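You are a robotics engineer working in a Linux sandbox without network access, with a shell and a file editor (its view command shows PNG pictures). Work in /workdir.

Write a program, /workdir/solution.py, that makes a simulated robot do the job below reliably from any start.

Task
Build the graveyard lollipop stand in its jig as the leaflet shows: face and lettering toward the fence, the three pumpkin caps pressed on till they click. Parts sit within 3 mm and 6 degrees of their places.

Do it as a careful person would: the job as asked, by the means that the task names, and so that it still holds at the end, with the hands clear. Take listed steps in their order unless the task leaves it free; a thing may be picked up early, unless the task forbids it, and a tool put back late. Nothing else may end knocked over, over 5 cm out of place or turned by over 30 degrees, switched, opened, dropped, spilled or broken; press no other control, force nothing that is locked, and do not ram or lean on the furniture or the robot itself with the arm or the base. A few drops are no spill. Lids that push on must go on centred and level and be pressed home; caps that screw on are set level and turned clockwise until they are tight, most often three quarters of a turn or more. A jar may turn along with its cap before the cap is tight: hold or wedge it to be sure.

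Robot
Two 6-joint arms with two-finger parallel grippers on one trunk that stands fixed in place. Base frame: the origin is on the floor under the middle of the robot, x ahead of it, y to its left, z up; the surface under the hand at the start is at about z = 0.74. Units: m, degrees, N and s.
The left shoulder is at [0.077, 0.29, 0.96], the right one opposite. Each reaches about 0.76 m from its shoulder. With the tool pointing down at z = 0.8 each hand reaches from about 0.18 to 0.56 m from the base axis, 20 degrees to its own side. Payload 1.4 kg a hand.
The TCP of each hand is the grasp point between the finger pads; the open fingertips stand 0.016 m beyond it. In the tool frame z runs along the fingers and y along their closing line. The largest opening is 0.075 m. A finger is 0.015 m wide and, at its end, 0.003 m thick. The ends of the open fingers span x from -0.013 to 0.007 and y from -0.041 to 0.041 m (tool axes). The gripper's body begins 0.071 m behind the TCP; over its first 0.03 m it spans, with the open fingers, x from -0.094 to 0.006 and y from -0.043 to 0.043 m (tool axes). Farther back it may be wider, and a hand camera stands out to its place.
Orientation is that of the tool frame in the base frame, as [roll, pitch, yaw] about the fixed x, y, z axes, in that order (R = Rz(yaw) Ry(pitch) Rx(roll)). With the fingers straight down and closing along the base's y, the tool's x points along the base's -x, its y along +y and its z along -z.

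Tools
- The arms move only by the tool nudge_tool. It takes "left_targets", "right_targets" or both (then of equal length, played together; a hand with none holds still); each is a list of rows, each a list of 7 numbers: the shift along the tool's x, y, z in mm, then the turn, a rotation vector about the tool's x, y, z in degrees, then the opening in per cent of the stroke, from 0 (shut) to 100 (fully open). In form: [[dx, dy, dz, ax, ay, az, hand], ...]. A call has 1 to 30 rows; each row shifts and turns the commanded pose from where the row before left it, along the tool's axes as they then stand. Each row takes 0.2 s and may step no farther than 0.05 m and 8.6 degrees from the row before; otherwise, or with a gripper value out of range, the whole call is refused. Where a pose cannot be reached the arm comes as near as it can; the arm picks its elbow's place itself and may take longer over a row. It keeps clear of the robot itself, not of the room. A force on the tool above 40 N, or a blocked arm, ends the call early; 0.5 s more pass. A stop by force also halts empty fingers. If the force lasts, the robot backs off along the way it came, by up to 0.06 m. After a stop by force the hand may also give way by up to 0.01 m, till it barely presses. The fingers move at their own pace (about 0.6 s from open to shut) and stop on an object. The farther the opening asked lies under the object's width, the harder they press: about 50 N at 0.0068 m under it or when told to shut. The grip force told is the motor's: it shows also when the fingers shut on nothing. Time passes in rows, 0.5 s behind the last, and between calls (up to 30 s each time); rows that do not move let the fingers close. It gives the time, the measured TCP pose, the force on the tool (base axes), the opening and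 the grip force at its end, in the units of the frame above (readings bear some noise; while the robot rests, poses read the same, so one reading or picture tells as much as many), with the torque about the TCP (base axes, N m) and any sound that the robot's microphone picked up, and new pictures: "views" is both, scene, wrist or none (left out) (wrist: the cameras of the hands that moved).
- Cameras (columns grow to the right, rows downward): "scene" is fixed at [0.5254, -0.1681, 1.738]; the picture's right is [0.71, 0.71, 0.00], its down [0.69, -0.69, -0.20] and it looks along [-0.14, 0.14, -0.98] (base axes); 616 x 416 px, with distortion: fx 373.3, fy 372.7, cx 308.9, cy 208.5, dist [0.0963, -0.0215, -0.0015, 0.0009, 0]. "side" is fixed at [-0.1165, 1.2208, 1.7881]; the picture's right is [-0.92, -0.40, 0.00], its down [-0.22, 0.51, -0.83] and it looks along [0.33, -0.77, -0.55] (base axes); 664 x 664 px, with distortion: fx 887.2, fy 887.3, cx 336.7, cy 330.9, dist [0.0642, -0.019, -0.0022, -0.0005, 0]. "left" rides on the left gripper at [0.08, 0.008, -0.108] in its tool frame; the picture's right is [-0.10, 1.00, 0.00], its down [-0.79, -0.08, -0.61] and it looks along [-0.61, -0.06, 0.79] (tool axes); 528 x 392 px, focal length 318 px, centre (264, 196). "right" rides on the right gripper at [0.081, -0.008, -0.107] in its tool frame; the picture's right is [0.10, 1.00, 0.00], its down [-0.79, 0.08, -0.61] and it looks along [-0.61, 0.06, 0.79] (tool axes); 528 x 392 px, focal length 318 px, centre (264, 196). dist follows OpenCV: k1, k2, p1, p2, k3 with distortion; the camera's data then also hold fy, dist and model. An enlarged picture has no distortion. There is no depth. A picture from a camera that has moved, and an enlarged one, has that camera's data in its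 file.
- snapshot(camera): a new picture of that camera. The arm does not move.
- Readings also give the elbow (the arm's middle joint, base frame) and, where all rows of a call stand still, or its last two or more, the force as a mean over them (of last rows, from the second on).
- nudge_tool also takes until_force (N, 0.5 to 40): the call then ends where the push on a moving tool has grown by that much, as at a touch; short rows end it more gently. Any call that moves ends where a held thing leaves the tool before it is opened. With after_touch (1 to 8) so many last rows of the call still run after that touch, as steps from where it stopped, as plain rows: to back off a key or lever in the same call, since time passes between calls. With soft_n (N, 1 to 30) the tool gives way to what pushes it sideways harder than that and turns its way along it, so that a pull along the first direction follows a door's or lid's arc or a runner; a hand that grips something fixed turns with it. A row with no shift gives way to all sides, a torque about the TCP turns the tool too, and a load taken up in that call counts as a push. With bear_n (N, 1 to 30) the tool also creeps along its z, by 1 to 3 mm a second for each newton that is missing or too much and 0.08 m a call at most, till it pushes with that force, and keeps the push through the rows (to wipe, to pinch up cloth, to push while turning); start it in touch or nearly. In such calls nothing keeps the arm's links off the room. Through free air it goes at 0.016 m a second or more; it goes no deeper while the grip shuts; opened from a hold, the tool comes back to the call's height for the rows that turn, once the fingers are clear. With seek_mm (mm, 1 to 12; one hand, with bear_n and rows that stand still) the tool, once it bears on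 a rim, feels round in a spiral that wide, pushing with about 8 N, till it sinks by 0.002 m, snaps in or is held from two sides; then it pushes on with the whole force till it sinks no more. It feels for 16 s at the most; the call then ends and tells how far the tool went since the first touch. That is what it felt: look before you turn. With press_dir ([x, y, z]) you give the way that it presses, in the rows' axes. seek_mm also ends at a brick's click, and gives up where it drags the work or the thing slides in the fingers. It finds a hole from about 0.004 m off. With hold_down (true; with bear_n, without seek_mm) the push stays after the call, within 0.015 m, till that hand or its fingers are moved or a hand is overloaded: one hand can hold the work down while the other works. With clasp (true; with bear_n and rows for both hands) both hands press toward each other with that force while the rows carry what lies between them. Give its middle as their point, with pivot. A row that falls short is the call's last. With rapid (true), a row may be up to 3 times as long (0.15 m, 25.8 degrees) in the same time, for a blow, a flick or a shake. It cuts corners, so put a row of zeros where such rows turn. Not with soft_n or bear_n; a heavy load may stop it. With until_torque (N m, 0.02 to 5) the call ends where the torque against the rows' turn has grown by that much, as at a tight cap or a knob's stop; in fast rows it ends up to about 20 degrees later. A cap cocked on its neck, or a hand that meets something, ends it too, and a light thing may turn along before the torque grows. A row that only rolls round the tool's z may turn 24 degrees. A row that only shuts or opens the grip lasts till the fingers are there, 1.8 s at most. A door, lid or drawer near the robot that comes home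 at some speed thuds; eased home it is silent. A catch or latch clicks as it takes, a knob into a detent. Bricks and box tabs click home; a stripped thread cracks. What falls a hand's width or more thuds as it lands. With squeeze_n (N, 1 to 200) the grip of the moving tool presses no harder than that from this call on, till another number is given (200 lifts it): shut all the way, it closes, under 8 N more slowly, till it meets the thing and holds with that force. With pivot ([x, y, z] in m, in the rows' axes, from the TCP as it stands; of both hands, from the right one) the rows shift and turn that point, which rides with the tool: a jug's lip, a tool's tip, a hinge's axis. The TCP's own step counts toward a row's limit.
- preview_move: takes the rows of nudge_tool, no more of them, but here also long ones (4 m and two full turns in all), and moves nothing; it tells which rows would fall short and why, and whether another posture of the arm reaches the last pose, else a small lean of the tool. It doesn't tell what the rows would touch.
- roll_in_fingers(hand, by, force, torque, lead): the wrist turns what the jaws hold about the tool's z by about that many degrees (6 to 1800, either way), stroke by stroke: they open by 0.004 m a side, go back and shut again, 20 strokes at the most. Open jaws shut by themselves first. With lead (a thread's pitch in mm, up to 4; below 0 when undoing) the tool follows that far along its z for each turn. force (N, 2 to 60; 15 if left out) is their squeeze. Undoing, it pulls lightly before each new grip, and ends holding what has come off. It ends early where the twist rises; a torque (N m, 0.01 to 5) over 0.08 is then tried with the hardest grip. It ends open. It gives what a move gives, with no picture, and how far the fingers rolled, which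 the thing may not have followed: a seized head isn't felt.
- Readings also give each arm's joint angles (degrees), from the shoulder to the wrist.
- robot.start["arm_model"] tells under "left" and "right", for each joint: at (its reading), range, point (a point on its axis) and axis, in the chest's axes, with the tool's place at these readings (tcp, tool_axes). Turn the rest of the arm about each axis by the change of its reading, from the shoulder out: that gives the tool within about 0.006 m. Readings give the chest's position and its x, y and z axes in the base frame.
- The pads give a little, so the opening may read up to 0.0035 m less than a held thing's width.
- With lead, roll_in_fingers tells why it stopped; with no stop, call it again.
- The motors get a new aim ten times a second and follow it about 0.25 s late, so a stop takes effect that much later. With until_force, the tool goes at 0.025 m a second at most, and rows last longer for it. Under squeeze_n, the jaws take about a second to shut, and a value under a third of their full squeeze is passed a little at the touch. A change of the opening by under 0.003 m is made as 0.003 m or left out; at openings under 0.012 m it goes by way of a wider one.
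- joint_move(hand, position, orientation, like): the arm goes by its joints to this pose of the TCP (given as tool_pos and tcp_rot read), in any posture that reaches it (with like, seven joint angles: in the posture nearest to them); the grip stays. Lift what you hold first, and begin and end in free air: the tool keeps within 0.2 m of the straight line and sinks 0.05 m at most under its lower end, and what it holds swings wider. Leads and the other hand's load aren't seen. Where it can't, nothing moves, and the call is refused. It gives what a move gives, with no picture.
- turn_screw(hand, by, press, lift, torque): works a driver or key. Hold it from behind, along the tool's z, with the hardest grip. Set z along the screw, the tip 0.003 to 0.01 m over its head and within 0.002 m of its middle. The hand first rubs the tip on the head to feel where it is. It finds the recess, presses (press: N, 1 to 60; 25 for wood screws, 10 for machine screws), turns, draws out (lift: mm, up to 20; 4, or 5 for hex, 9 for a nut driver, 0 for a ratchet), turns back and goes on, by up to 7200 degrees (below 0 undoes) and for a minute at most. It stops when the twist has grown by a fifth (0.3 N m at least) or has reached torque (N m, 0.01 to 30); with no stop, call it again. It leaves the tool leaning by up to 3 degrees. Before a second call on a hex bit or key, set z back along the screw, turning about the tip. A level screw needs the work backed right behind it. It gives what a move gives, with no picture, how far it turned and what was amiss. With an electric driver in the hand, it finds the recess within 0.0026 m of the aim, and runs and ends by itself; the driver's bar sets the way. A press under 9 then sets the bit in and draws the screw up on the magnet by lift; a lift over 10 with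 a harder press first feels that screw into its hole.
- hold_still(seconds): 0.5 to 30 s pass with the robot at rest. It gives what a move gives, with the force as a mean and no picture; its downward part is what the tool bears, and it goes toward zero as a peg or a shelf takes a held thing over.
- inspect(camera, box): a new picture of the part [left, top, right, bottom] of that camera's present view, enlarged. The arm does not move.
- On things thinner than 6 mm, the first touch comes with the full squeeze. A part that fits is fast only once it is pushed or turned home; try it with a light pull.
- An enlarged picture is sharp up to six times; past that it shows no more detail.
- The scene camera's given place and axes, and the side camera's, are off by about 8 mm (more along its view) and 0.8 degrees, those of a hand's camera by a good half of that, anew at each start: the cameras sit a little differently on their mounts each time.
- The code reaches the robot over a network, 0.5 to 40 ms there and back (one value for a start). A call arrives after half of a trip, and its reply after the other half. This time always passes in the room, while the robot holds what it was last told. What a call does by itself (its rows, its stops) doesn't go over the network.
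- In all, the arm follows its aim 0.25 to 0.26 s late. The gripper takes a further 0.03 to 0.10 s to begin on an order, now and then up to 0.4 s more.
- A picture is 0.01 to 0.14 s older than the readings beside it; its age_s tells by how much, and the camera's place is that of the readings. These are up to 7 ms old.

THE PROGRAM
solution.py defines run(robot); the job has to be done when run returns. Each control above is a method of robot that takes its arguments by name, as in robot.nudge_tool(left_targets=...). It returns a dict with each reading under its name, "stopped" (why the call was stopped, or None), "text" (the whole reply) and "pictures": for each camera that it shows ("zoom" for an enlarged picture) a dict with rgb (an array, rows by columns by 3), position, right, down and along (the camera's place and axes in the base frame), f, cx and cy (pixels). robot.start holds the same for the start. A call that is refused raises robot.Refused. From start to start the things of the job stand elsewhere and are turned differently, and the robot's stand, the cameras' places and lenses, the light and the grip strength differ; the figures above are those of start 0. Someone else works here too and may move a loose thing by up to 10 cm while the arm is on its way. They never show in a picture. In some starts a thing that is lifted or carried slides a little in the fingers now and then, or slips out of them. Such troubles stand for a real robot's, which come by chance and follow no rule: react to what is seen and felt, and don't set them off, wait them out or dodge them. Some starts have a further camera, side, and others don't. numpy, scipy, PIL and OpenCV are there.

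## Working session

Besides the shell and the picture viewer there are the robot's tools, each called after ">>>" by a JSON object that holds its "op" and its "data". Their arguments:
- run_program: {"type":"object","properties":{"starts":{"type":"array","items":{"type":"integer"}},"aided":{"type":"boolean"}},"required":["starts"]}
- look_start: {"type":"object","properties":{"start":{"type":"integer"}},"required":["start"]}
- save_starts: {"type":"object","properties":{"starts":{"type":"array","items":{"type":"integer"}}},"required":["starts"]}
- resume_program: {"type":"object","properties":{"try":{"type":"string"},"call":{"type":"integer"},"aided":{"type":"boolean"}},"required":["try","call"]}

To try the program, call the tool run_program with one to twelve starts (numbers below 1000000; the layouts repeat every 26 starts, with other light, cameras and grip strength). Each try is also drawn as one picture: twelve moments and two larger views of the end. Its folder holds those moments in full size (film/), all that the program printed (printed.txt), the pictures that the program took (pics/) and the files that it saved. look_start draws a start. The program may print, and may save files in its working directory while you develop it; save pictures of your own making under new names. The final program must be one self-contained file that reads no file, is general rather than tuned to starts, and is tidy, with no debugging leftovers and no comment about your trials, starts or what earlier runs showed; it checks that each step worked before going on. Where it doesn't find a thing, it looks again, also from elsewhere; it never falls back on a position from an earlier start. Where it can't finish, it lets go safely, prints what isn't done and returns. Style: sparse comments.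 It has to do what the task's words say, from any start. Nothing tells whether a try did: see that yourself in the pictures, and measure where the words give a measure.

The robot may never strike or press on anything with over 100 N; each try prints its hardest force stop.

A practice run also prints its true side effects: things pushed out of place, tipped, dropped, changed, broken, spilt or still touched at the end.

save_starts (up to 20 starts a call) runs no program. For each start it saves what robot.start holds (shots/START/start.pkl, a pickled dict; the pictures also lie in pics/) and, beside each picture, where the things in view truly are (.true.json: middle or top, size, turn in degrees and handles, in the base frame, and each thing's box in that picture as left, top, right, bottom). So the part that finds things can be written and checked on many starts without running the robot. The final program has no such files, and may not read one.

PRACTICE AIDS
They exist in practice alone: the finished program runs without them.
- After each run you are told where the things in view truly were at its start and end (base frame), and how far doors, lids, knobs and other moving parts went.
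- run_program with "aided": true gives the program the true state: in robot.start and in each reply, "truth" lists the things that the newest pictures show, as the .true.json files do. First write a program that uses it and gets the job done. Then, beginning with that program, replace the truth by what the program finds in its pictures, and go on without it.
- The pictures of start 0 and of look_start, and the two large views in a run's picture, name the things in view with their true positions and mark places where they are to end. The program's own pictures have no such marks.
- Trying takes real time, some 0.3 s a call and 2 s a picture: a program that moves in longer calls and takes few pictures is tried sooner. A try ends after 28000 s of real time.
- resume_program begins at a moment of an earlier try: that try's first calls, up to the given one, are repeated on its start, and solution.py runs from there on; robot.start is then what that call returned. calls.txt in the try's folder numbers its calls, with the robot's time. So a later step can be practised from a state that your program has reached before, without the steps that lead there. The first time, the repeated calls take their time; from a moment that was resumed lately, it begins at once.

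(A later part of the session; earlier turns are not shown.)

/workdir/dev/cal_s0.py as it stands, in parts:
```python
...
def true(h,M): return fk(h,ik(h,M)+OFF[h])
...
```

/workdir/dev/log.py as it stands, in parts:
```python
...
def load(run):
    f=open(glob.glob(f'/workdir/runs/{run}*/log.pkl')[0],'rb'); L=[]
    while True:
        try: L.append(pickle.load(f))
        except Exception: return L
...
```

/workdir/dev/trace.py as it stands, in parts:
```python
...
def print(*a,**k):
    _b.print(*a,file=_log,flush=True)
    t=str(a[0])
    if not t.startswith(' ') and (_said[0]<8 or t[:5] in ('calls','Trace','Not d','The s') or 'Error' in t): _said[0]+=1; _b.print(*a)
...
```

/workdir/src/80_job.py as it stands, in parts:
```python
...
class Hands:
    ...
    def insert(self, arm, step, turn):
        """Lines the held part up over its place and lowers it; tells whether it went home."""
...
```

```bash
cd /workdir && cat src/90_run.py; cat dev/trace.py dev/harness.py dev/resume.py dev/off.py dev/brief.sh dev/show.sh
```

```text
# --------------------------------------------------------------------- job

class Job(Hands):
    """Works through the leaflet, checking each step and taking it up again where it fails."""

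    def __init__(self, rig, survey, steps):
        super().__init__(rig, survey)
        self.steps = steps
        self.spurned = []

    def holder(self):
        return next((arm for arm in self.rig.arms if arm.held), None)

    def unused(self):
        return [part for part in self.survey.parts if not any(step.done and step.part is part for step in self.steps)]

    def refresh(self):
        """Clears the view and checks where the loose parts are."""
        for arm in self.rig.arms:
            self.rig.park(arm)
        self.survey.update(self.survey.view(), self.unused())

    def seek(self, part):
        """Goes over the bench with the hand cameras for a part that the scene camera does not show."""
        spots = self.survey.spots((-0.29, 0.2), (-0.33, 0.35), 0.15)
        for spot in sorted(spots, key=lambda spot: spot[0] if part.pose is None else norm(spot - part.pose[:3, 3])):
            arm = self.nearer_arm(spot)
            with contextlib.suppress(Trouble):
                self.watch(arm, spot + box_points((-0.06, -0.06, 0), (0.06, 0.06, 0.02)), (0.26, 0.34), elevation=65)
                self.survey.find(part, self.rig.look(arm))
            if not part.lost:
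                return
        self.survey.phantoms.clear()
        raise Trouble(f'the {part.kind} is nowhere to be seen')

    def recover(self):
        """Frees the hands after a mishap; a part that is still held stays in its hand."""
        rig = self.rig
        rig.wait()
        for arm in rig.arms:
            with contextlib.suppress(Trouble):
                if arm.held:
                    self.check_hold(arm)
            with contextlib.suppress(Trouble):
                if arm.held and arm.held.kind == 'cap' and rig.clicked:
                    self.let_go(arm, arm.span + RELEASE_PLAY)
                elif not arm.held and not arm.opening:
                    self.let_go(arm, arm.width + RELEASE_PLAY)
                elif arm.stopped:
                    rig.line(arm, shift(z=0.025) @ arm.pose if arm.held else arm.pose @ shift(z=-0.03))
            arm.stopped = False

    def attempt(self, task, step, tries):
        """Repeats a task until it reports success; tells whether it did."""
        self.spurned = []
        for _ in range(tries):
            try:
                if task(step):
                    return True
            except MISHAPS as trouble:
                print(f'{step.kind}: {trouble}')
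                if not isinstance(trouble, Trouble): print('Traceback', _tb.format_exc()[-500:])  # dev
                self.recover()
        return False

    # Bringing parts within easy reach

    def rough_grip(self, part):
        cost, grip = easiest_grip(self.rig, part, self.rig.loose(part))
        grip = (cost > 2.4 or self.spurned) and stretched_grip(self.rig, part) or np.isfinite(cost) and grip
        if not grip:
            raise Trouble(f'no way to take the {part.kind}')
        return grip

    def shut_in(self, part):
        """Whether the parts that come before this one would leave no good way to take it."""
        base = self.rig.base.pose
        if part.lost or apply(inv(base) @ part.pose, part.shape.middle)[0] < 0:
            return False
        last = max(k for k, step in enumerate(self.steps) if step.kind == part.kind)
        built = [Thing(step.kind, base @ step.at) for step in self.steps[:last] if not step.done]
        return easiest_grip(self.rig, part, self.rig.loose(part) + built)[0] > 2.8

    def bring_forward(self, step):
        """Moves a part of the step's kind, if one would be shut in, to the front of the bench."""
        arm = self.holder()
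        if not arm:
            self.refresh()
            parts = [part for part in self.unused() if part.kind == step.kind]
            for part in parts:
                if part.lost and part.handled:
                    self.seek(part)
            part = next(filter(self.shut_in, parts), None)
            if not part:
                return True
            views = self.examine(part)
            grip = self.rough_grip(part)
            self.spurned.append(grip)
            self.pick(part, grip, views)
            self.spurned, arm = [], grip.arm
        planner = Planner(self.rig, arm.held, step)
        self.present(arm, planner)
        self.set_down(arm, planner)
        return False

    # Building

    def offset(self, step):
        """How far the part's middle is from its place, and by how many degrees it is turned."""
        part, place, turns = step.part, self.rig.base.pose @ step.at, PINCHES[step.kind][1]
        turned = (angle(part.pose[:3, 2], UP) if turns is ROUND
                  else norm(twist(inv(place @ rz(turns)) @ part.pose)[:, 3:], axis=1).min() / DEG)
        return norm(apply(part.pose, part.shape.middle) - apply(place, part.shape.middle)), turned

    def sits(self, step):
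        distance, turned = self.offset(step)
        self.trace('result', distance, step.part.pose, self.rig.base.pose @ step.at, self.rig.arms[0])
        leaning = step.kind in STICK_HOLES and (step.reseats > 2 or step.done)
        return distance < (4.6 if leaning else 2.7) * MM and turned < 5.8 and (step.kind != 'cap' or step.clicked)

    def check(self, step):
        part = step.part
        self.expect(part, self.seated(part), self.stereo(step, surround(part, 0.006)))
        return self.sits(step)

    def choose(self, step):
        """Gives the step the handiest part of its kind."""
        parts = [part for part in self.unused() if part.kind == step.kind]
        found = [part for part in parts if not part.lost]
        if len(found) > 1:
            found.sort(key=lambda part: Planner(self.rig, part, step).pick()[0])
        step.part = (found or parts)[0]

    def may_relay(self, step):
        return step.kind not in RACK_PLACES and step.relays < 2

    def fetch(self, step, views):
        """Takes the step's part from the bench."""
        part = step.part
        planner = Planner(self.rig, part, step)
        cost, grip = planner.pick(spurned=self.spurned)
        rough = not grip or cost > 6.5 and self.may_relay(step)
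        grip = self.rough_grip(part) if rough else grip
        self.spurned.append(grip)
        self.pick(part, grip, views)
        self.spurned = []
        if rough:
            self.present(grip.arm, planner)

    def reseat(self, step, views):
        """Grips a part that is nearly in its place and presses it down; if that did not help before, draws it out."""
        rig, part = self.rig, step.part
        draw = step.reseats % 2 == 1 and not step.clicked and self.offset(step)[0] > 4.6 * MM
        step.reseats += 1
        lift = step.rise + 2 * HOVER if draw else 0.0
        grip = Planner(rig, part, step).pick(lift, self.spurned, passing=False)[1]
        if not grip:
            raise Trouble(f'no way to get at the {part.kind}')
        self.spurned.append(grip)
        self.pick(part, grip, views, lift)
        if not draw:
            goals = step.goal(rig.base.pose) @ rz(PINCHES[step.kind][1])
            goal = goals[norm(twist(inv(goals) @ part.pose), axis=1).argmin()]
            self.attend(grip.arm, step, goal)
            self.lower(grip.arm, step, goal, 1.5 * MM)
            self.release(grip.arm, step)

    def release(self, arm, step):
        if step.kind in STICK_HOLES:
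            self.plumb(arm, step)
        self.let_go(arm, arm.span + RELEASE_PLAY, step.kind not in STICK_HOLES)
        self.rig.clicked = False

    def place(self, arm, step):
        """Puts the held part in, passing it between the hands as far as needed; or sets it down for a new grip."""
        for _ in range(8):
            planner = Planner(self.rig, step.part, step)
            cost, turn = planner.direct(arm)
            way = planner.onward(arm.hold(), cost)
            if (way[0] if way else cost) > (5.2 if self.may_relay(step) else 50):
                break
            if way:
                arm = self.hand_over(*way[1:])
            elif self.insert(arm, step, turn):
                self.release(arm, step)
                return True
        step.relays += 1
        self.set_down(arm, planner)
        return False

    def build(self, step):
        """One go at a step; tells whether its part now sits in place."""
        if not self.holder():
            self.refresh()
            if not step.part:
                self.choose(step)
            if step.part.lost:
                self.seek(step.part)
            views = self.examine(step.part, self.offset(step)[0] < 0.008)
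            if self.sits(step):
                return True
            distance, turned = self.offset(step)
            if distance < step.rise + HOVER and turned < 15:
                self.reseat(step, views)
                if not self.holder():
                    return self.check(step)
            else:
                self.fetch(step, views)
        return self.place(self.holder(), step) and self.check(step)

    def review(self):
        """Looks the finished parts over again; returns the steps whose parts no longer sit in place."""
        rig, steps = self.rig, [step for step in self.steps if step.done]
        X = np.vstack([skin_of(step.part)[::3] for step in steps])
        views, rays = {}, []
        for arm in rig.arms:
            self.watch(arm, X, (0.27, 0.34), rays, [step.part for step in steps], 50)
            rays.append((arm.pose @ arm.lens)[:3, 3] - X.mean(0))
        for arm in rig.arms:
            views[arm] = self.base_views(arm, X)[0]
        amiss = []
        for step in steps:
            part = step.part
            close = [rig.enlarge(arm.hand, view, surround(part, 0.008)) or view for arm, view in views.items()]
            if not (self.fit(part, self.seated(part), close) and self.sits(step)):
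                amiss.append(step)
        return amiss

    def confirm(self, step):
        self.examine(step.part, True)
        return self.sits(step)

    def work(self):
        for step in {step.kind: step for step in self.steps if step.kind in STRETCHES}.values():
            if any(self.shut_in(part) for part in self.unused() if part.kind == step.kind):
                self.attempt(self.bring_forward, step, 10)
                self.empty_hands()
        for step in [step for step in self.steps if not step.done]:
            self.begin(step)
            step.done = self.attempt(self.build, step, 14)
            if not step.done:
                return
        for step in self.review():
            step.done = self.attempt(self.confirm, step, 1)
            if not step.done and not any(step in later.on for later in self.steps):
                step.done = self.attempt(self.build, step, 5)
                self.empty_hands()

    def begin(self, step):
        pass

    def empty_hands(self):
        """Puts down whatever is still held."""
        for _ in range(3):
            if self.holder():
                self.recover()
            arm = self.holder()
            if arm:
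                step = next(step for step in self.steps if step.kind == arm.held.kind)
                with contextlib.suppress(*MISHAPS):
                    self.set_down(arm, Planner(self.rig, arm.held, step))


def prepare(robot, steps):
    """Finds the base, calibrates the arms against it and surveys the bench."""
    rig = Rig(robot)
    unseen = [zone(np.eye(4), (170, 1000), (-700, 700), (700, 890))]
    rig.things += unseen
    for posture in (PARKED, RAISED, PARKED):
        for arm in rig.arms:
            rig.move(arm, posture)
        picture = straightened(robot.snapshot(camera='scene')['pictures']['scene'])
        found = find_base(picture)
        if found:
            break
    else:
        raise Trouble('the base is not to be seen')
    base, balance = found
    rig.things.remove(unseen[0])
    rig.first_base, rig.base = base, Thing('base', base)
    unseen = [zone(base, (130, 500), (-400, 700), (0, 400)), zone(base, (-500, 500), (-500, -400), (0, 900)),
              zone(base, (-330, 500), (-500, 700), (-30, 45)), zone(base, (-250, 150), (-500, -140), (-30, 130))]
    rig.things += [rig.base, *unseen]
    for arm in rig.arms:
        calibrate(rig, arm)
        rig.park(arm)
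    rig.things = [thing for thing in rig.things if thing not in unseen] + surroundings(rig.base.pose)
    camera = rig.base.pose @ inv(base) @ camera_pose(picture)
    job = Job(rig, Survey(rig, [Thing(step.kind) for step in steps], camera, balance), steps)
    job.refresh()
    return job


def run(robot):
    steps = leaflet_steps()
    try:
        job = prepare(robot, steps)
        try:
            job.work()
        finally:
            job.empty_hands()
            for arm in job.rig.arms:
                if not arm.held:
                    job.rig.park(arm)
    except MISHAPS as trouble:
        print(trouble)
    left = [step.kind for step in steps if not step.done]
    print('Not done: ' + ', '.join(left) if left else 'The stand is built.')
import builtins as _b, pickle as _pk, time as _tm
_log=open('trace.txt','w'); _said=[0]
def print(*a,**k):
    _b.print(*a,file=_log,flush=True)
    t=str(a[0])
    if not t.startswith(' ') and (_said[0]<8 or t[:5] in ('calls','Trace','Not d','The s') or 'Error' in t): _said[0]+=1; _b.print(*a)
def mmdeg(M): return twist(M)*np.repeat([1000,57.3],3)
_Fit=Fit; _nfit=[0]; _quiet=[0]
def overlay(view,shape,pose,blockers):
    im=np.ascontiguousarray((255*(view.raw[:,:,::-1]/255)**0.7).astype(np.uint8))
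    o=Outline(shape,pose,view,blockers,200)
    for uv,k in zip(o.uv,o.kind): cv2.circle(im,(int((uv[0]-.5)*16),int((uv[1]-.5)*16)),10,[(255,255,0),(255,0,255),(0,255,255)][k],-1,cv2.LINE_AA,4)
    return cv2.resize(im,(528,392))
class Fit(_Fit):
    def __init__(s,shape,guess,views,blockers=(),start=None):
        _Fit.__init__(s,shape,guess,views,blockers,start)
        if _quiet[0]: return
        _nfit[0]+=1
        kind=[k for k,v in SHAPES.items() if v is shape]+['?']
        if kind[0]!='base' or s.support<0.7:
            print(f'      fit {_nfit[0]} {kind[0]} sup {s.support:.2f} n {s.points} z {s.z.round(1)} sd {s.guess.spread(s.pose[:3,3])*1000:.2f}')
            if s.support>0.45 and kind[0]!='base':
              with open('edges.pkl','ab') as f:
                for v in views:
                    pose=v.eye.pose@inv(s.eyes[v.eye])@s.pose; o=Outline(shape,pose,v,blockers,300)
                    if len(o) and v.f>600:
                        off,st=o.match(12); L=inv(pose)@v.eye.pose; ray=np.c_[(o.uv+off[:,None]*o.normal-v.centre)/v.f,np.ones(len(o))]@L[:3,:3].T
                        inn=sample(v.logs,(o.uv+(off-5*np.where(o.kind==MARK,-1,1))[:,None]*o.normal)[None])[0]
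                        _pk.dump((kind[0],_nfit[0],o.X,o.kind,o.material,L[:3,3],unit(ray),st,inn,s.guess.spread(s.pose[:3,3])),f)
            I=[overlay(v,shape,v.eye.pose@inv(s.eyes[v.eye])@s.pose,blockers) for v in views[-6:]]
            I+=[I[0]*0]*(len(I)%2)
            cv2.imwrite(f'fit_{_nfit[0]:03d}_{kind[0]}.jpg',np.hstack([np.vstack(I[k:k+2]) for k in range(0,len(I),2)]),[cv2.IMWRITE_JPEG_QUALITY,80])
def _trace(self,tag,a,pose,goal,arm):
    print(f'    {tag}',np.round(np.array(a)*(1 if tag=='push' else 1000),1),mmdeg(inv(goal)@pose).round(1) if tag!='push' else (arm.pose[:3,3]*1000).round(1),'F',arm.force,'w',round(arm.width*1000,1),'CLICK' if self.rig.clicked else '')
Hands.trace=_trace
Survey.trace=lambda s,p,f: print('    find',p.kind,f and (round(f.merit,2),(apply(inv(s.rig.base.pose)@f.pose,anchor(p.kind))*1000).round(),round(angle(f.pose[:3,2],UP))))
def _wrap(cls,name,show):
    f=getattr(cls,name)
    def g(self,*a,**k):
        print(f'  [{self.rig.robot.n}] {name}',show(self,*a,**k)); return f(self,*a,**k)
    setattr(cls,name,g)
def _desc(pose,g): return f"tilt {angle((pose@g)[:3,2],-UP):.0f} at {(apply(g,[0,0,0.007])*1000).round()}"
_wrap(Hands,'pick',lambda s,part,g,*a:f'{g.arm.hand} {part.kind} w{g.width*1000:.0f} play {g.play*1000:.0f} '+_desc(part.pose,g.pose))
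_wrap(Hands,'hand_over',lambda s,g,p:f'to {g.arm.hand} w{g.width*1000:.0f} '+_desc(np.eye(4),g.pose)+f' gap {hands_gap(s.rig.other(g.arm).hold(),g)*1000:.1f}')
_wrap(Hands,'insert',lambda s,arm,st,t:f'{arm.hand} '+_desc(st.goal(s.rig.base.pose),inv(arm.grip)))
_wrap(Hands,'let_go',lambda s,arm,*o:f'{arm.hand} w {arm.width*1000:.1f} F {arm.force}')
_wrap(Hands,'examine',lambda s,p,*a:f'{p.kind} {(apply(inv(s.rig.base.pose)@p.pose,anchor(p.kind))*1000).round()} tilt {angle(p.pose[:3,2],UP):.0f}')
for _n in ('set_down','present'): _wrap(Hands,_n,lambda s,arm,p:arm.hand)
for _n in ('seek','reseat','review','recover'): _wrap(Job,_n,lambda s,*a:'')
_upd=Survey.update
def _update(s,view,wanted):
    _quiet[0]=1; _upd(s,view,wanted); _quiet[0]=0
    im=np.ascontiguousarray(view.raw[:,:,::-1])
    for t in s.rig.loose():
        if t.kind in SHAPES:
            for uv in Outline(t.shape,t.pose,view,s.rig.blockers(t),60).uv: cv2.circle(im,(int(uv[0]),int(uv[1])),1,(255,255,0),-1)
    cv2.imwrite(f'survey_{s.rig.robot.n:04d}.jpg',im,[cv2.IMWRITE_JPEG_QUALITY,80])
    print(f'  [{s.rig.robot.n}] survey lost:',[t.kind for t in s.rig.things if t.lost])
Survey.update=_update
def _begin(s,step):
    k=s.steps.index(step); print(' STEP',k,step.kind); checkpoint(s,k)
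Job.begin=_begin
_work=Job.work
def _w(s): checkpoint(s,'w'); _work(s)
Job.work=_w
import pickle as _pk, time as _tm, traceback as _tb
class Logged:
    def __init__(s,robot):
        s._r=robot; s.start=robot.start; s.Refused=robot.Refused; s.n=0; s.f=open('log.pkl','wb'); s.t0=_tm.time(); s.wait=0; s.put('start',{},robot.start)
    def put(s,name,kw,r):
        r=dict(r)
        if r.get('pictures'): r['pictures']={k:dict(p,rgb=cv2.imencode('.jpg',p['rgb'],[cv2.IMWRITE_JPEG_QUALITY,97])[1]) for k,p in r['pictures'].items()}
        _pk.dump((name,kw,r),s.f); s.f.flush()
    def __getattr__(s,name):
        def call(**kw):
            t=_tm.time(); r=getattr(s._r,name)(**kw); s.wait+=_tm.time()-t; s.n+=1; s.put(name,kw,r); s.last=r; return r
        return call
class _P(_pk.Pickler):
    def persistent_id(s,o):
        if isinstance(o,Logged): return ('robot',)
        if isinstance(o,Shape):
            for k,v in SHAPES.items():
                if v is o: return ('shape',k)
        if isinstance(o,type) and globals().get(o.__name__) is o: return ('class',o.__name__)
class _U(_pk.Unpickler):
    def persistent_load(s,p): return s.robot if p[0]=='robot' else SHAPES[p[1]] if p[0]=='shape' else globals()[p[1]]
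def checkpoint(job,tag):
    with open(f'state_{tag}.pkl','wb') as f: _P(f).dump((job.rig.robot.n,job))
    print(f'  checkpoint {tag} call {job.rig.robot.n}')
def restore(robot,run,tag):
    import glob
    u=_U(open(glob.glob(f'/workdir/runs/{run}*/state_{tag}.pkl')[0],'rb')); u.robot=robot; n,job=u.load()
    if robot is not None:
        robot.n=n; was=[a.reading for a in job.rig.arms]; job.rig.note(robot.start); print('restored',[round(norm((a.reading-w)[:3,3])*1000,2) for a,w in zip(job.rig.arms,was)])
    return job
_run=run
def run(robot):
    np.set_printoptions(precision=3,suppress=True,linewidth=200)
    L=Logged(robot)
    try: _run(L)
    except Exception: print('Traceback',_tb.format_exc()[-350:])
    print('calls',L.n,'real',round(_tm.time()-L.t0),'in calls',round(L.wait))


def prepare(robot, steps):
    run,tag,stop=open('/workdir/dev/resume.txt').read().split()
    job=restore(robot,run,tag); steps[:]=job.steps; begin=job.begin
    def b(step):
        if job.steps.index(step)>=int(stop): raise Trouble('stop')
        begin(step)
    Job.begin=lambda s,step:b(step)
    return job
import sys,os,time,builtins; sys.path.insert(0,'/workdir/dev'); os.chdir('/tmp')
exec(open('/workdir/solution.py').read())
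P=builtins.print
np.set_printoptions(precision=1,suppress=True,linewidth=200)
def gaps(rig,arm,q,opening=None):
    X,r=arm.spheres(q[None],opening)
    return {t.kind+str(k):round(gap_to_things(X,r,[t])[0]*1000,1) for k,t in enumerate(rig.loose()) if gap_to_things(X,r,[t])[0]<0.02}
#!/bin/bash
# brief.sh run fromRegex toRegex : compact trace
/workdir/dev/show.sh $1 1 9000 "fit .*base|find |survey|checkpoint|let_go|shut|push|${4:-xxx}" | awk -v a="$2" -v b="$3" '$0~a{p=1} p&&$0~b{exit} p' | sed 's/F \[[^]]*\]//; s/ z \[.*//; s/hover \[[^]]*\]/hov/' | cut -c1-100 | awk '/ fit /{printf "%s:%s%s ",$2,substr($3,1,2),substr($5,2); next} {print}'
#!/bin/bash
# show.sh run [from] [to] [exclude regex]
cut -c1-170 /workdir/runs/$1*/trace.txt | grep -vE "${4:-fit .* base}" | sed 's/  */ /g; s/\[ /[/g; s/ \]/]/g' | sed -n "${2:-1},${3:-200}p"
```

```bash
cd /workdir && cat dev/log.py; cat dev/edges.py; dev/brief.sh 030_start2 "STEP 13" "zzz" | head -70
```

```text
import pickle,sys,glob,numpy as np
np.set_printoptions(precision=3,suppress=True,linewidth=200)
def load(run):
    f=open(glob.glob(f'/workdir/runs/{run}*/log.pkl')[0],'rb'); L=[]
    while True:
        try: L.append(pickle.load(f))
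        except Exception: return L
if __name__=='__main__':
    L=load(sys.argv[1]); a,b=int(sys.argv[2]),int(sys.argv[3])
    for i,(n,kw,r) in list(enumerate(L))[a:b]:
        h=[x for x in ('left','right') if x+'_targets' in kw]
        if n!='nudge_tool': print(i,n,{k:v for k,v in kw.items()}); continue
        h=h[0]; print(i,h,len(kw[h+'_targets']),'pos',np.array(r[h+'_tool_pos']),'q',np.array(r[h+'_joint angles']).round(),'F',r[h+'_ft_force'],'w',r[h+'_grip_width'],r['stopped'] or '',r.get('heard') or '')
        if len(sys.argv)>4: print('   ',r['text'][:int(sys.argv[4])])
exec(open('/workdir/dev/lib.py').read())
def load_edges(runs,kind):
    out=[]
    for r in runs:
        f=open(_g.glob(f'/workdir/runs/{r}*/edges.pkl')[0],'rb')
        while True:
            try: e=pickle.load(f)
            except EOFError: break
            if e[0]==kind: out.append(e)
    return out
def flatplot(runs,kind,sc=7,maxsd=0.0012):
    sh=SHAPES[kind]; lo,hi=sh.low*1000-6,sh.high*1000+6
    W,H=int((hi[1]-lo[1])*sc),int((hi[2]-lo[2])*sc); im=np.full((H,W,3),255,np.uint8)
    P=lambda y,z:(int((hi[1]-y)*sc),int((hi[2]-z)*sc))
    for y in range(-60,61,10): cv2.line(im,P(y,-50),P(y,200),(230,230,230),1); cv2.putText(im,str(y),(P(y,0)[0],10),0,0.35,(0,0,0))
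    for z in range(-20,150,10): cv2.line(im,P(-70,z),P(70,z),(230,230,230),1); cv2.putText(im,str(z),(0,P(0,z)[1]),0,0.35,(0,0,0))
    for e in sh.edges:
        cv2.line(im,P(*e[1:3]*1000),P(*e[4:6]*1000),(255,200,120),1)
    for k,(_,n,X,ek,mat,o,rays,st,inn,sd) in enumerate(load_edges(runs,kind)):
        if sd>maxsd: continue
        ok=(st>0.25)&(np.abs(np.abs(X[:,0])-0.0045)<1e-5)&(np.abs(rays[:,0])>0.35)
        Y=(o+rays*((X[:,0]-o[0])/rays[:,0])[:,None])[ok]*1000
        for y,e in zip(Y,ek[ok]): cv2.circle(im,P(y[1],y[2]),1,[(0,0,220),(0,160,0),(200,0,200)][e],-1)
    return im
if __name__=='__main__':
    runs=sys.argv[1].split(','); sheet([flatplot(runs,k) for k in sys.argv[2:]],len(sys.argv)-2)
    for k in sys.argv[2:]:
        E=load_edges(runs,k); print(k,[(e[1],len(e[2]),round(e[9]*1000,2)) for e in E])
 STEP 13 cap
 [1649] examine cap [-122. 309. 0.] tilt 0
412:ca.47 413:ca.46 414:ca.45 415:ca.51 416:ca.42  result 431.8 [-85.2 419.3 -18.7 -40.1 139.6 10.8]  w 74.4 
 [1658] pick left cap w24 play 14 tilt 45 at [1. -0. 5.]
417:ca.55 418:ca.48 cap: the cap is not where it was
 [1662] recover 
 [1670] examine cap [-124. 309. 0.] tilt 0
420:ca.42 421:ca.34 422:ca.36 423:ca.43 424:ca.37 cap: the cap is not where it seemed to be
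 [1679] recover 
 [1687] examine cap [6. 310. 1.] tilt 0
426:ca.78 427:ca.69 428:ca.59 429:ca.60 430:ca.75  result 424.3 [53.6 412.4 -19.4 -79.5 124.7 27.2]  w 74.4 
 [1696] pick left cap w24 play 30 tilt 0 at [-2. 1. 7.]
431:ca.55 432:ca.56  [1708] present left
433:ca.45 434:ca.53 435:ca.55 436:ca.53  [1718] hand_over to right w24 tilt 0 at [0. -0. 4.] gap 4.9
437:ca.43 438:ca.45 439:ca.48 440:ca.50  [1727] hand_over to right w24 tilt 0 at [0. 0. 12.] gap 6.2
441:ca.48 442:ca.52 443:ca.55 444:ca.33  [1737] set_down left
 down 0 [1.3 -0.7 0.9 0.1 0.1 0.]  w 21.7 
 [1752] examine cap [-220. 12. -19.] tilt 0
446:ca.73 447:ca.64 448:ca.68 449:ca.61 450:ca.74  result 217.2 [-167.2 113.6 -40.6 -142. 70.7 44.1]  w 33.8 
 [1761] pick left cap w24 play 14 tilt 5 at [-3. 0. 6.]
451:ca.44 452:ca.35 cap: the cap is not where it was
 [1769] recover 
 [1778] examine cap [-220. 12. -19.] tilt 0
454:ca.72 455:ca.60 456:ca.64 457:ca.60 458:ca.64  result 216.1 [-170.8 119. -57.8 1.5 -1.2 1.1]  w 75.0 
 [1786] pick right cap w24 play 14 tilt 2 at [0. 0. 12.]
459:ca.64 460:ca.66  [1797] insert right tilt 2 at [0. 0. 12.]
463:po.48 464:ca.46 465:ca.49 466:ca.49 467:ca.50  hov [-3.1 -0.1 29.5 -0.7 -0.9 0.5]  w 21.7 
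470:po.50 471:ca.54 472:ca.51 473:ca.51 474:ca.52  hov [-2.8 5.1 15.6 -3. -0.7 0.6]  w 21.7 
477:po.58 478:ca.47 479:ca.48 480:ca.48 481:ca.48  hov [0.5 0.5 16.6 -0.5 0.8 0.7]  w 21.7 
 lower 7.6 [-4.1 3.3 14.8 0.5 1.2 -0.3]  w 21.7 
 circle 14.8 [-0.7 1.4 15.6 0.2 0. -0.2]  w 21.7 
 lower 6.6 [-4.7 4.1 15. 0.5 1.3 -0.3]  w 21.7 
 circle 15.0 [-0.2 1. 15.6 0.2 0.2 -0.2]  w 21.7 
484:po.73 485:ca.51 486:ca.51 487:ca.51 488:ca.51  hov [1.4 -0.4 15.9 0.4 1.4 0.5]  w 21.7 
491:po.55 492:ca.52 493:ca.52 494:ca.53 495:ca.52  hov [0. 1.1 15.8 -2.2 -0.9 -0.2]  w 21.7 
 lower 6.8 [-4. 2.8 14.9 0.4 1.1 0.]  w 21.7 
 circle 14.9 [0. 0.3 15.9 -0. 0.2 0.]  w 21.7 
 lower 6.9 [-3.4 2.1 15.4 0.2 1. 0.]  w 21.7 
 circle 15.4 [0.7 -0.6 15.8 -0.2 -0. 0.1]  w 21.7 
498:po.67 499:ca.50 500:ca.50 501:ca.49 502:ca.49  hov [1.2 -0.2 16. -0. 0.8 0.1]  w 21.7 
 lower 7.0 [-3.4 1.9 15.5 0.4 0.9 -0.1]  w 21.7 
 circle 15.5 [0.4 -1.1 15.6 0.1 -0. 0.]  w 21.7 
 lower 6.6 [-3.8 2. 15.7 0.6 1. -0.]  w 21.7 
 circle 15.7 [0.5 -0.6 15.7 0.1 -0.2 0.]  w 21.7 
505:po.61 506:ca.51 507:ca.53 508:ca.51 509:ca.50  hov [0.3 -0.3 16.2 0.4 0.3 -0.2]  w 21.7 
 lower 7.2 [-3.2 2. 15.8 0.2 0.9 -0.2]  w 21.7 
 circle 15.8 [0.2 -0.2 16.2 -0. -0. -0.1]  w 21.7 
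 lower 7.2 [-3.7 1.8 15.7 0.1 0.9 -0.2]  w 21.7 
 circle 15.7 [0.5 -0.5 15.9 -0.1 -0.1 -0.]  w 21.7 
cap: the cap does not go in
 [1891] recover 
 [1892] insert right tilt 7 at [4. 1. 9.]
512:po.72 513:ca.58 514:ca.54 515:ca.54  hov [1.6 9.4 14. -3.7 1.8 -0.2]  w 21.7 
518:po.91 519:ca.56 520:ca.58 521:ca.60  [1913] insert right tilt 7 at [-2. 1. 14.]
524:po.84 525:ca.56 526:ca.56 527:ca.57  hov [-1.6 -1.5 26.6 0.9 0. -0.6]  w 21.7 
530:po.96 531:ca.53 532:ca.54 533:ca.54 534:ca.55  hov [-0.1 1.7 14.1 1. 0.1 -0.9]  w 21.7 
537:po.98 538:ca.51 539:ca.54 540:ca.54 541:ca.54  hov [1.6 0.4 16.4 1.5 -1.1 0.5]  w 21.7 
544:po.93 545:ca.54 546:ca.54 547:ca.54 548:ca.54  hov [0.5 0.3 14.3 -0.4 -0. -0.7]  w 21.7 
 lower 5.3 [0. -0.2 7.4 -0.1 -0. 0.]  w 21.7 
 lower -1.6 [-0.5 -1.6 3.7 -0.5 0.1 0.2]  w 21.7 
551:po.99 552:ca.69  result 1.0 [0.7 -1. 0.5 -1.6 0.7 90.6]  w 75.0 
 STEP 14 cap
 [1973] examine cap [-57. 309. 0.] tilt 0
554:ca.47 555:ca.48 556:ca.52 557:ca.45 558:ca.41  result 319.1 [-17.4 322.7 -19.1 83.9 121. -28.2]  w 75.0 
 [1982] pick left cap w24 play 14 tilt 27 at [-1. 0. 5.]
559:ca.54 560:ca.52  [1995] set_down left
 down 0 [0.4 1.1 2.3 -0.1 -0.3 0.2]  w 21.7 
 [2010] seek 
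562:ca.45 563:ca.65 564:ca.69 565:ca.25 566:ca.18 567:ca.34 568:ca.88 569:ca.36 570:ca.14 571:ca.09 572:ca.70 573:ca.97 574:ca.95 575:ca.23  [2030] examine cap [-131. 315. 1.] tilt 0
576:ca.71 577:ca.52 578:ca.49 579:ca.49 580:ca.52  result 325.1 [-76.5 313.4 -38. -0.8 -2.1 0.9]  w 74.4 
```

```bash
cd /workdir && cat > dev/pics.py <<'EOF'
import sys,cv2,numpy as np; sys.path.insert(0,'/workdir/dev')
from log import load
def getpic(L,i):
    p=list(L[i][2]['pictures'].values())[0]; return dict(p,rgb=cv2.imdecode(p['rgb'],1))
def sheet(I,cols,name='/tmp/s.png',size=(396,294)):
    I=[cv2.resize(i,size,interpolation=cv2.INTER_AREA) for i in I]; I+=[I[0]*0]*(-len(I)%cols)
    cv2.imwrite(name,np.vstack([np.hstack(I[k:k+cols]) for k in range(0,len(I),cols)]))
if __name__=='__main__':
    L=load(sys.argv[1]); kinds=sys.argv[4].split(',') if len(sys.argv)>4 else ['inspect']
    I=[]
    for i in range(int(sys.argv[2]),int(sys.argv[3])):
        if L[i][0] in kinds and L[i][1]['camera']!='scene':
            p=getpic(L,i); im=np.ascontiguousarray((255*(p['rgb'][:,:,::-1]/255)**0.7).astype(np.uint8))
            cv2.putText(im,f"{i} {L[i][1]['camera']} f{p['f']:.0f}",(5,20),0,0.7,(255,255,255),2); I.append(im)
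    print(len(I)); sheet(I[:20],4)
EOF
python3 dev/pics.py 030_start2 1649 1812
```

```text
22
```

View /tmp/s.png

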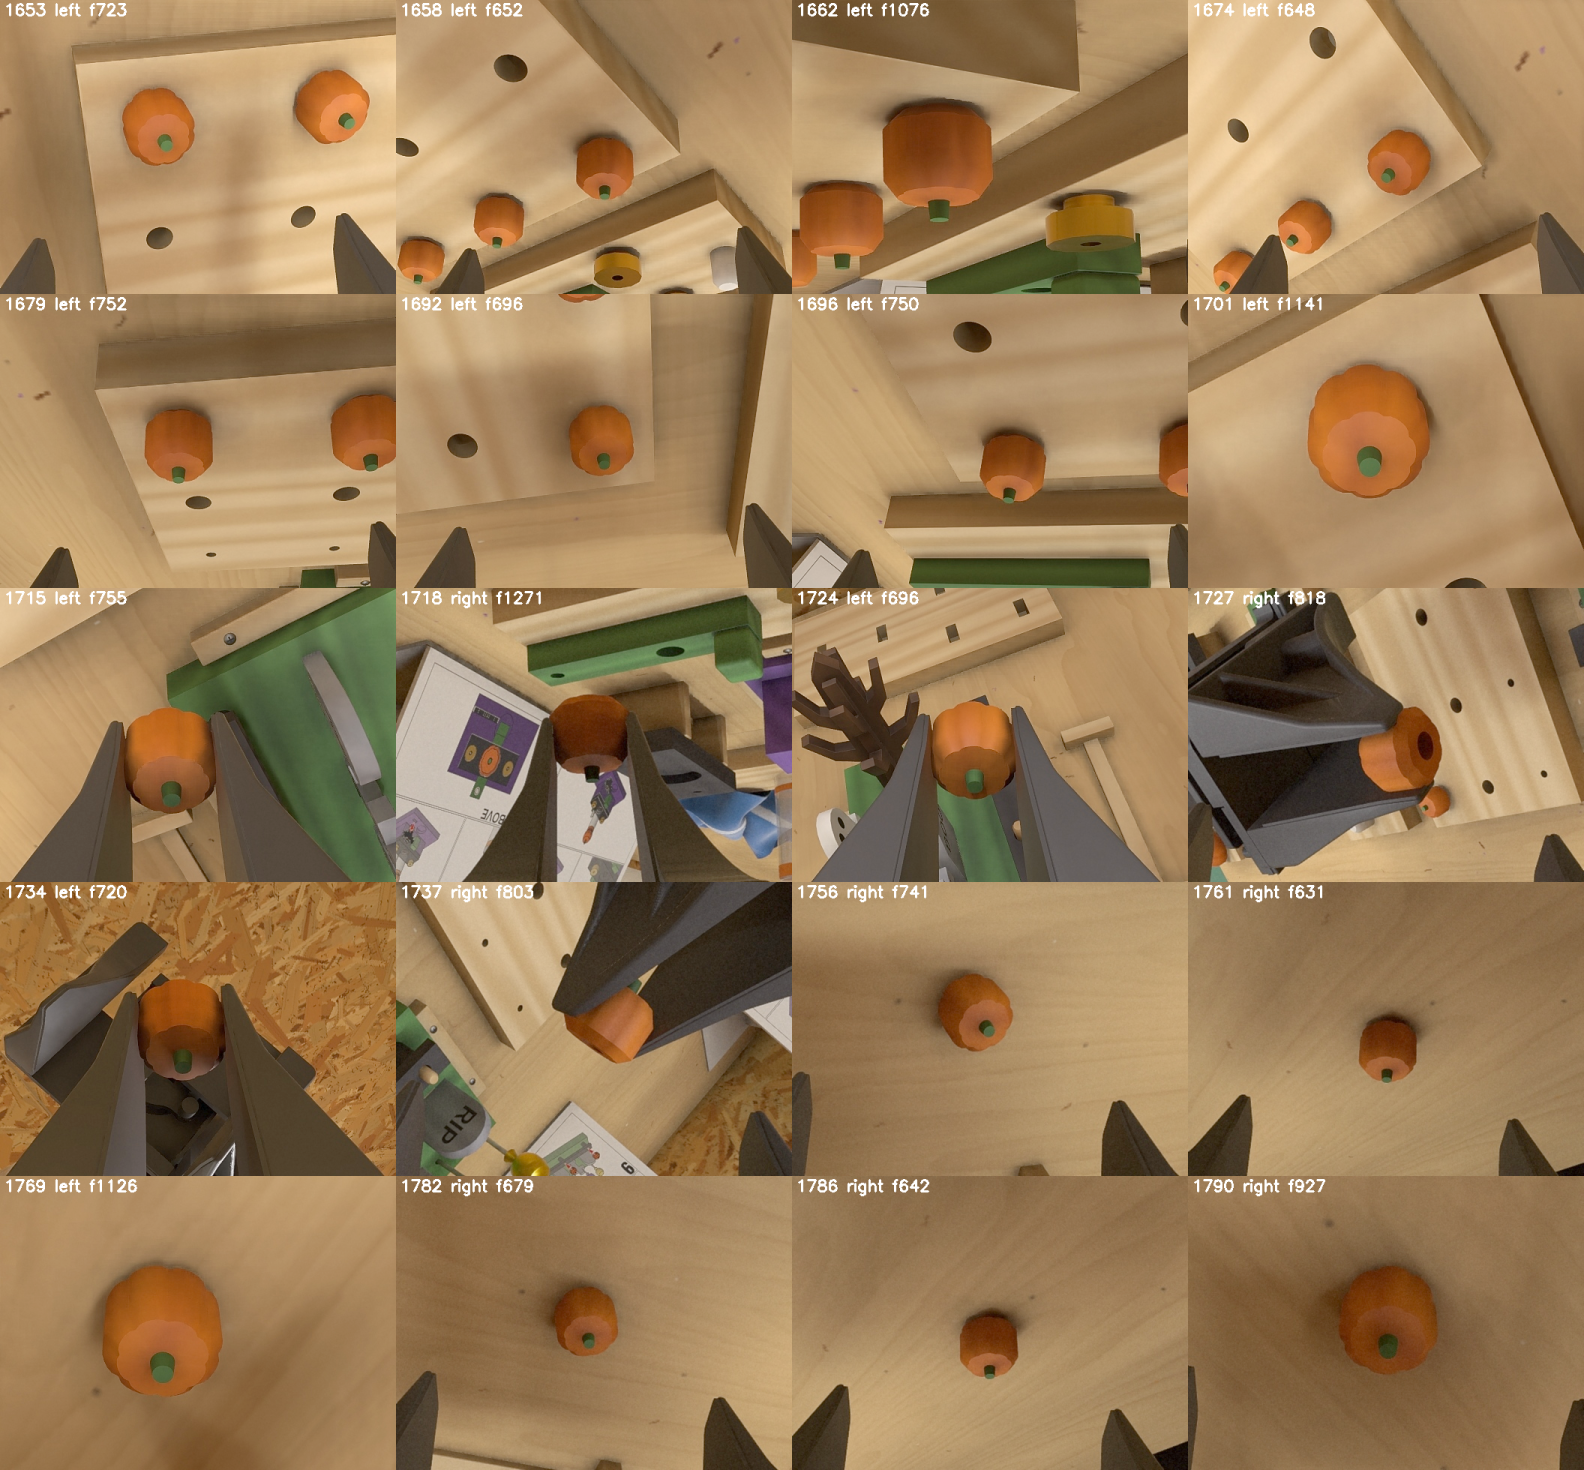

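```bash
cd /workdir && python3 - <<'EOF'
import json,glob
t=json.load(open(glob.glob('shots/2/pics/*scene*.true.json')[0]))
for x in (t if isinstance(t,list) else t.get('things',t)):
    print(str(x)[:230])
EOF
```

```text
{'name': 'pegged tree half', 'centre': [0.565, -0.381, 0.816], 'size': [0.084, 0.009, 0.143], 'yaw': -93.0, 'tilt': 0, 'foot_top_z': [0.745, 0.888], 'box': [305, 101, 320, 141]}
{'name': 'forked tree half', 'centre': [0.633, -0.384, 0.817], 'size': [0.084, 0.009, 0.142], 'yaw': -93.0, 'tilt': 0, 'foot_top_z': [0.746, 0.888], 'box': [284, 96, 299, 133]}
{'name': 'round gravestone', 'centre': [0.423, -0.414, 0.782], 'size': [0.044, 0.009, 0.075], 'yaw': -93.0, 'tilt': 0, 'foot_top_z': [0.745, 0.82]}
{'name': 'cross gravestone', 'centre': [0.493, -0.417, 0.788], 'size': [0.044, 0.009, 0.087], 'yaw': -93.0, 'tilt': 0, 'foot_top_z': [0.745, 0.832], 'box': [336, 117, 345, 140]}
{'name': 'pointed gravestone', 'centre': [0.427, -0.334, 0.786], 'size': [0.044, 0.009, 0.083], 'yaw': -93.0, 'tilt': 0, 'foot_top_z': [0.745, 0.828], 'box': [345, 152, 355, 170]}
{'name': 'plywood ghost', 'centre': [0.497, -0.338, 0.796], 'size': [0.058, 0.009, 0.103], 'yaw': -93.0, 'tilt': 0, 'foot_top_z': [0.745, 0.848], 'box': [323, 134, 334, 161]}
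{'name': 'fence post', 'centre': [0.638, 0.163, 0.768], 'size': [0.015, 0.015, 0.056], 'yaw': -25.0, 'tilt': 0, 'foot_top_z': [0.74, 0.796], 'box': [194, 285, 202, 295]}
{'name': 'fence post', 'centre': [0.727, 0.242, 0.768], 'size': [0.015, 0.015, 0.056], 'yaw': 159.0, 'tilt': 0, 'foot_top_z': [0.74, 0.796], 'box': [142, 301, 154, 310]}
{'name': 'fence post', 'centre': [0.681, 0.228, 0.768], 'size': [0.015, 0.015, 0.056], 'yaw': 67.0, 'tilt': 0, 'foot_top_z': [0.74, 0.796], 'box': [163, 303, 174, 312]}
{'name': 'fence rail', 'centre': [0.428, -0.106, 0.756], 'size': [0.244, 0.02, 0.009], 'yaw': -94.0, 'tilt': 0, 'foot_top_z': [0.752, 0.761], 'box': [294, 193, 341, 272]}
{'name': 'yellow ball lollipop', 'centre': [0.684, 0.075, 0.748], 'size': [0.026, 0.026, 0.103], 'yaw': -36.0, 'tilt': 83, 'foot_top_z': [0.726, 0.77], 'box': [184, 241, 220, 266]}
{'name': 'purple ball lollipop', 'centre': [0.315, 0.151, 0.748], 'size': [0.026, 0.026, 0.103], 'yaw': -125.0, 'tilt': 83, 'foot_top_z': [0.726, 0.77], 'box': [308, 322, 336, 362]}
{'name': 'red ball lollipop', 'centre': [0.369, -0.221, 0.748], 'size': [0.026, 0.026, 0.103], 'yaw': -178.0, 'tilt': 83, 'foot_top_z': [0.726, 0.77], 'box': [345, 190, 359, 221]}
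{'name': 'pumpkin cap', 'centre': [0.429, 0.224, 0.771], 'size': [0.024, 0.024, 0.023], 'yaw': -90.0, 'tilt': 0, 'foot_top_z': [0.76, 0.783], 'box': [257, 343, 268, 355]}
{'name': 'pumpkin cap', 'centre': [0.494, 0.224, 0.771], 'size': [0.024, 0.024, 0.023], 'yaw': -90.0, 'tilt': 0, 'foot_top_z': [0.76, 0.783], 'box': [232, 331, 244, 344]}
{'name': 'pumpkin cap', 'centre': [0.559, 0.224, 0.771], 'size': [0.024, 0.024, 0.023], 'yaw': -90.0, 'tilt': 0, 'foot_top_z': [0.76, 0.783], 'box': [208, 320, 219, 332]}
```

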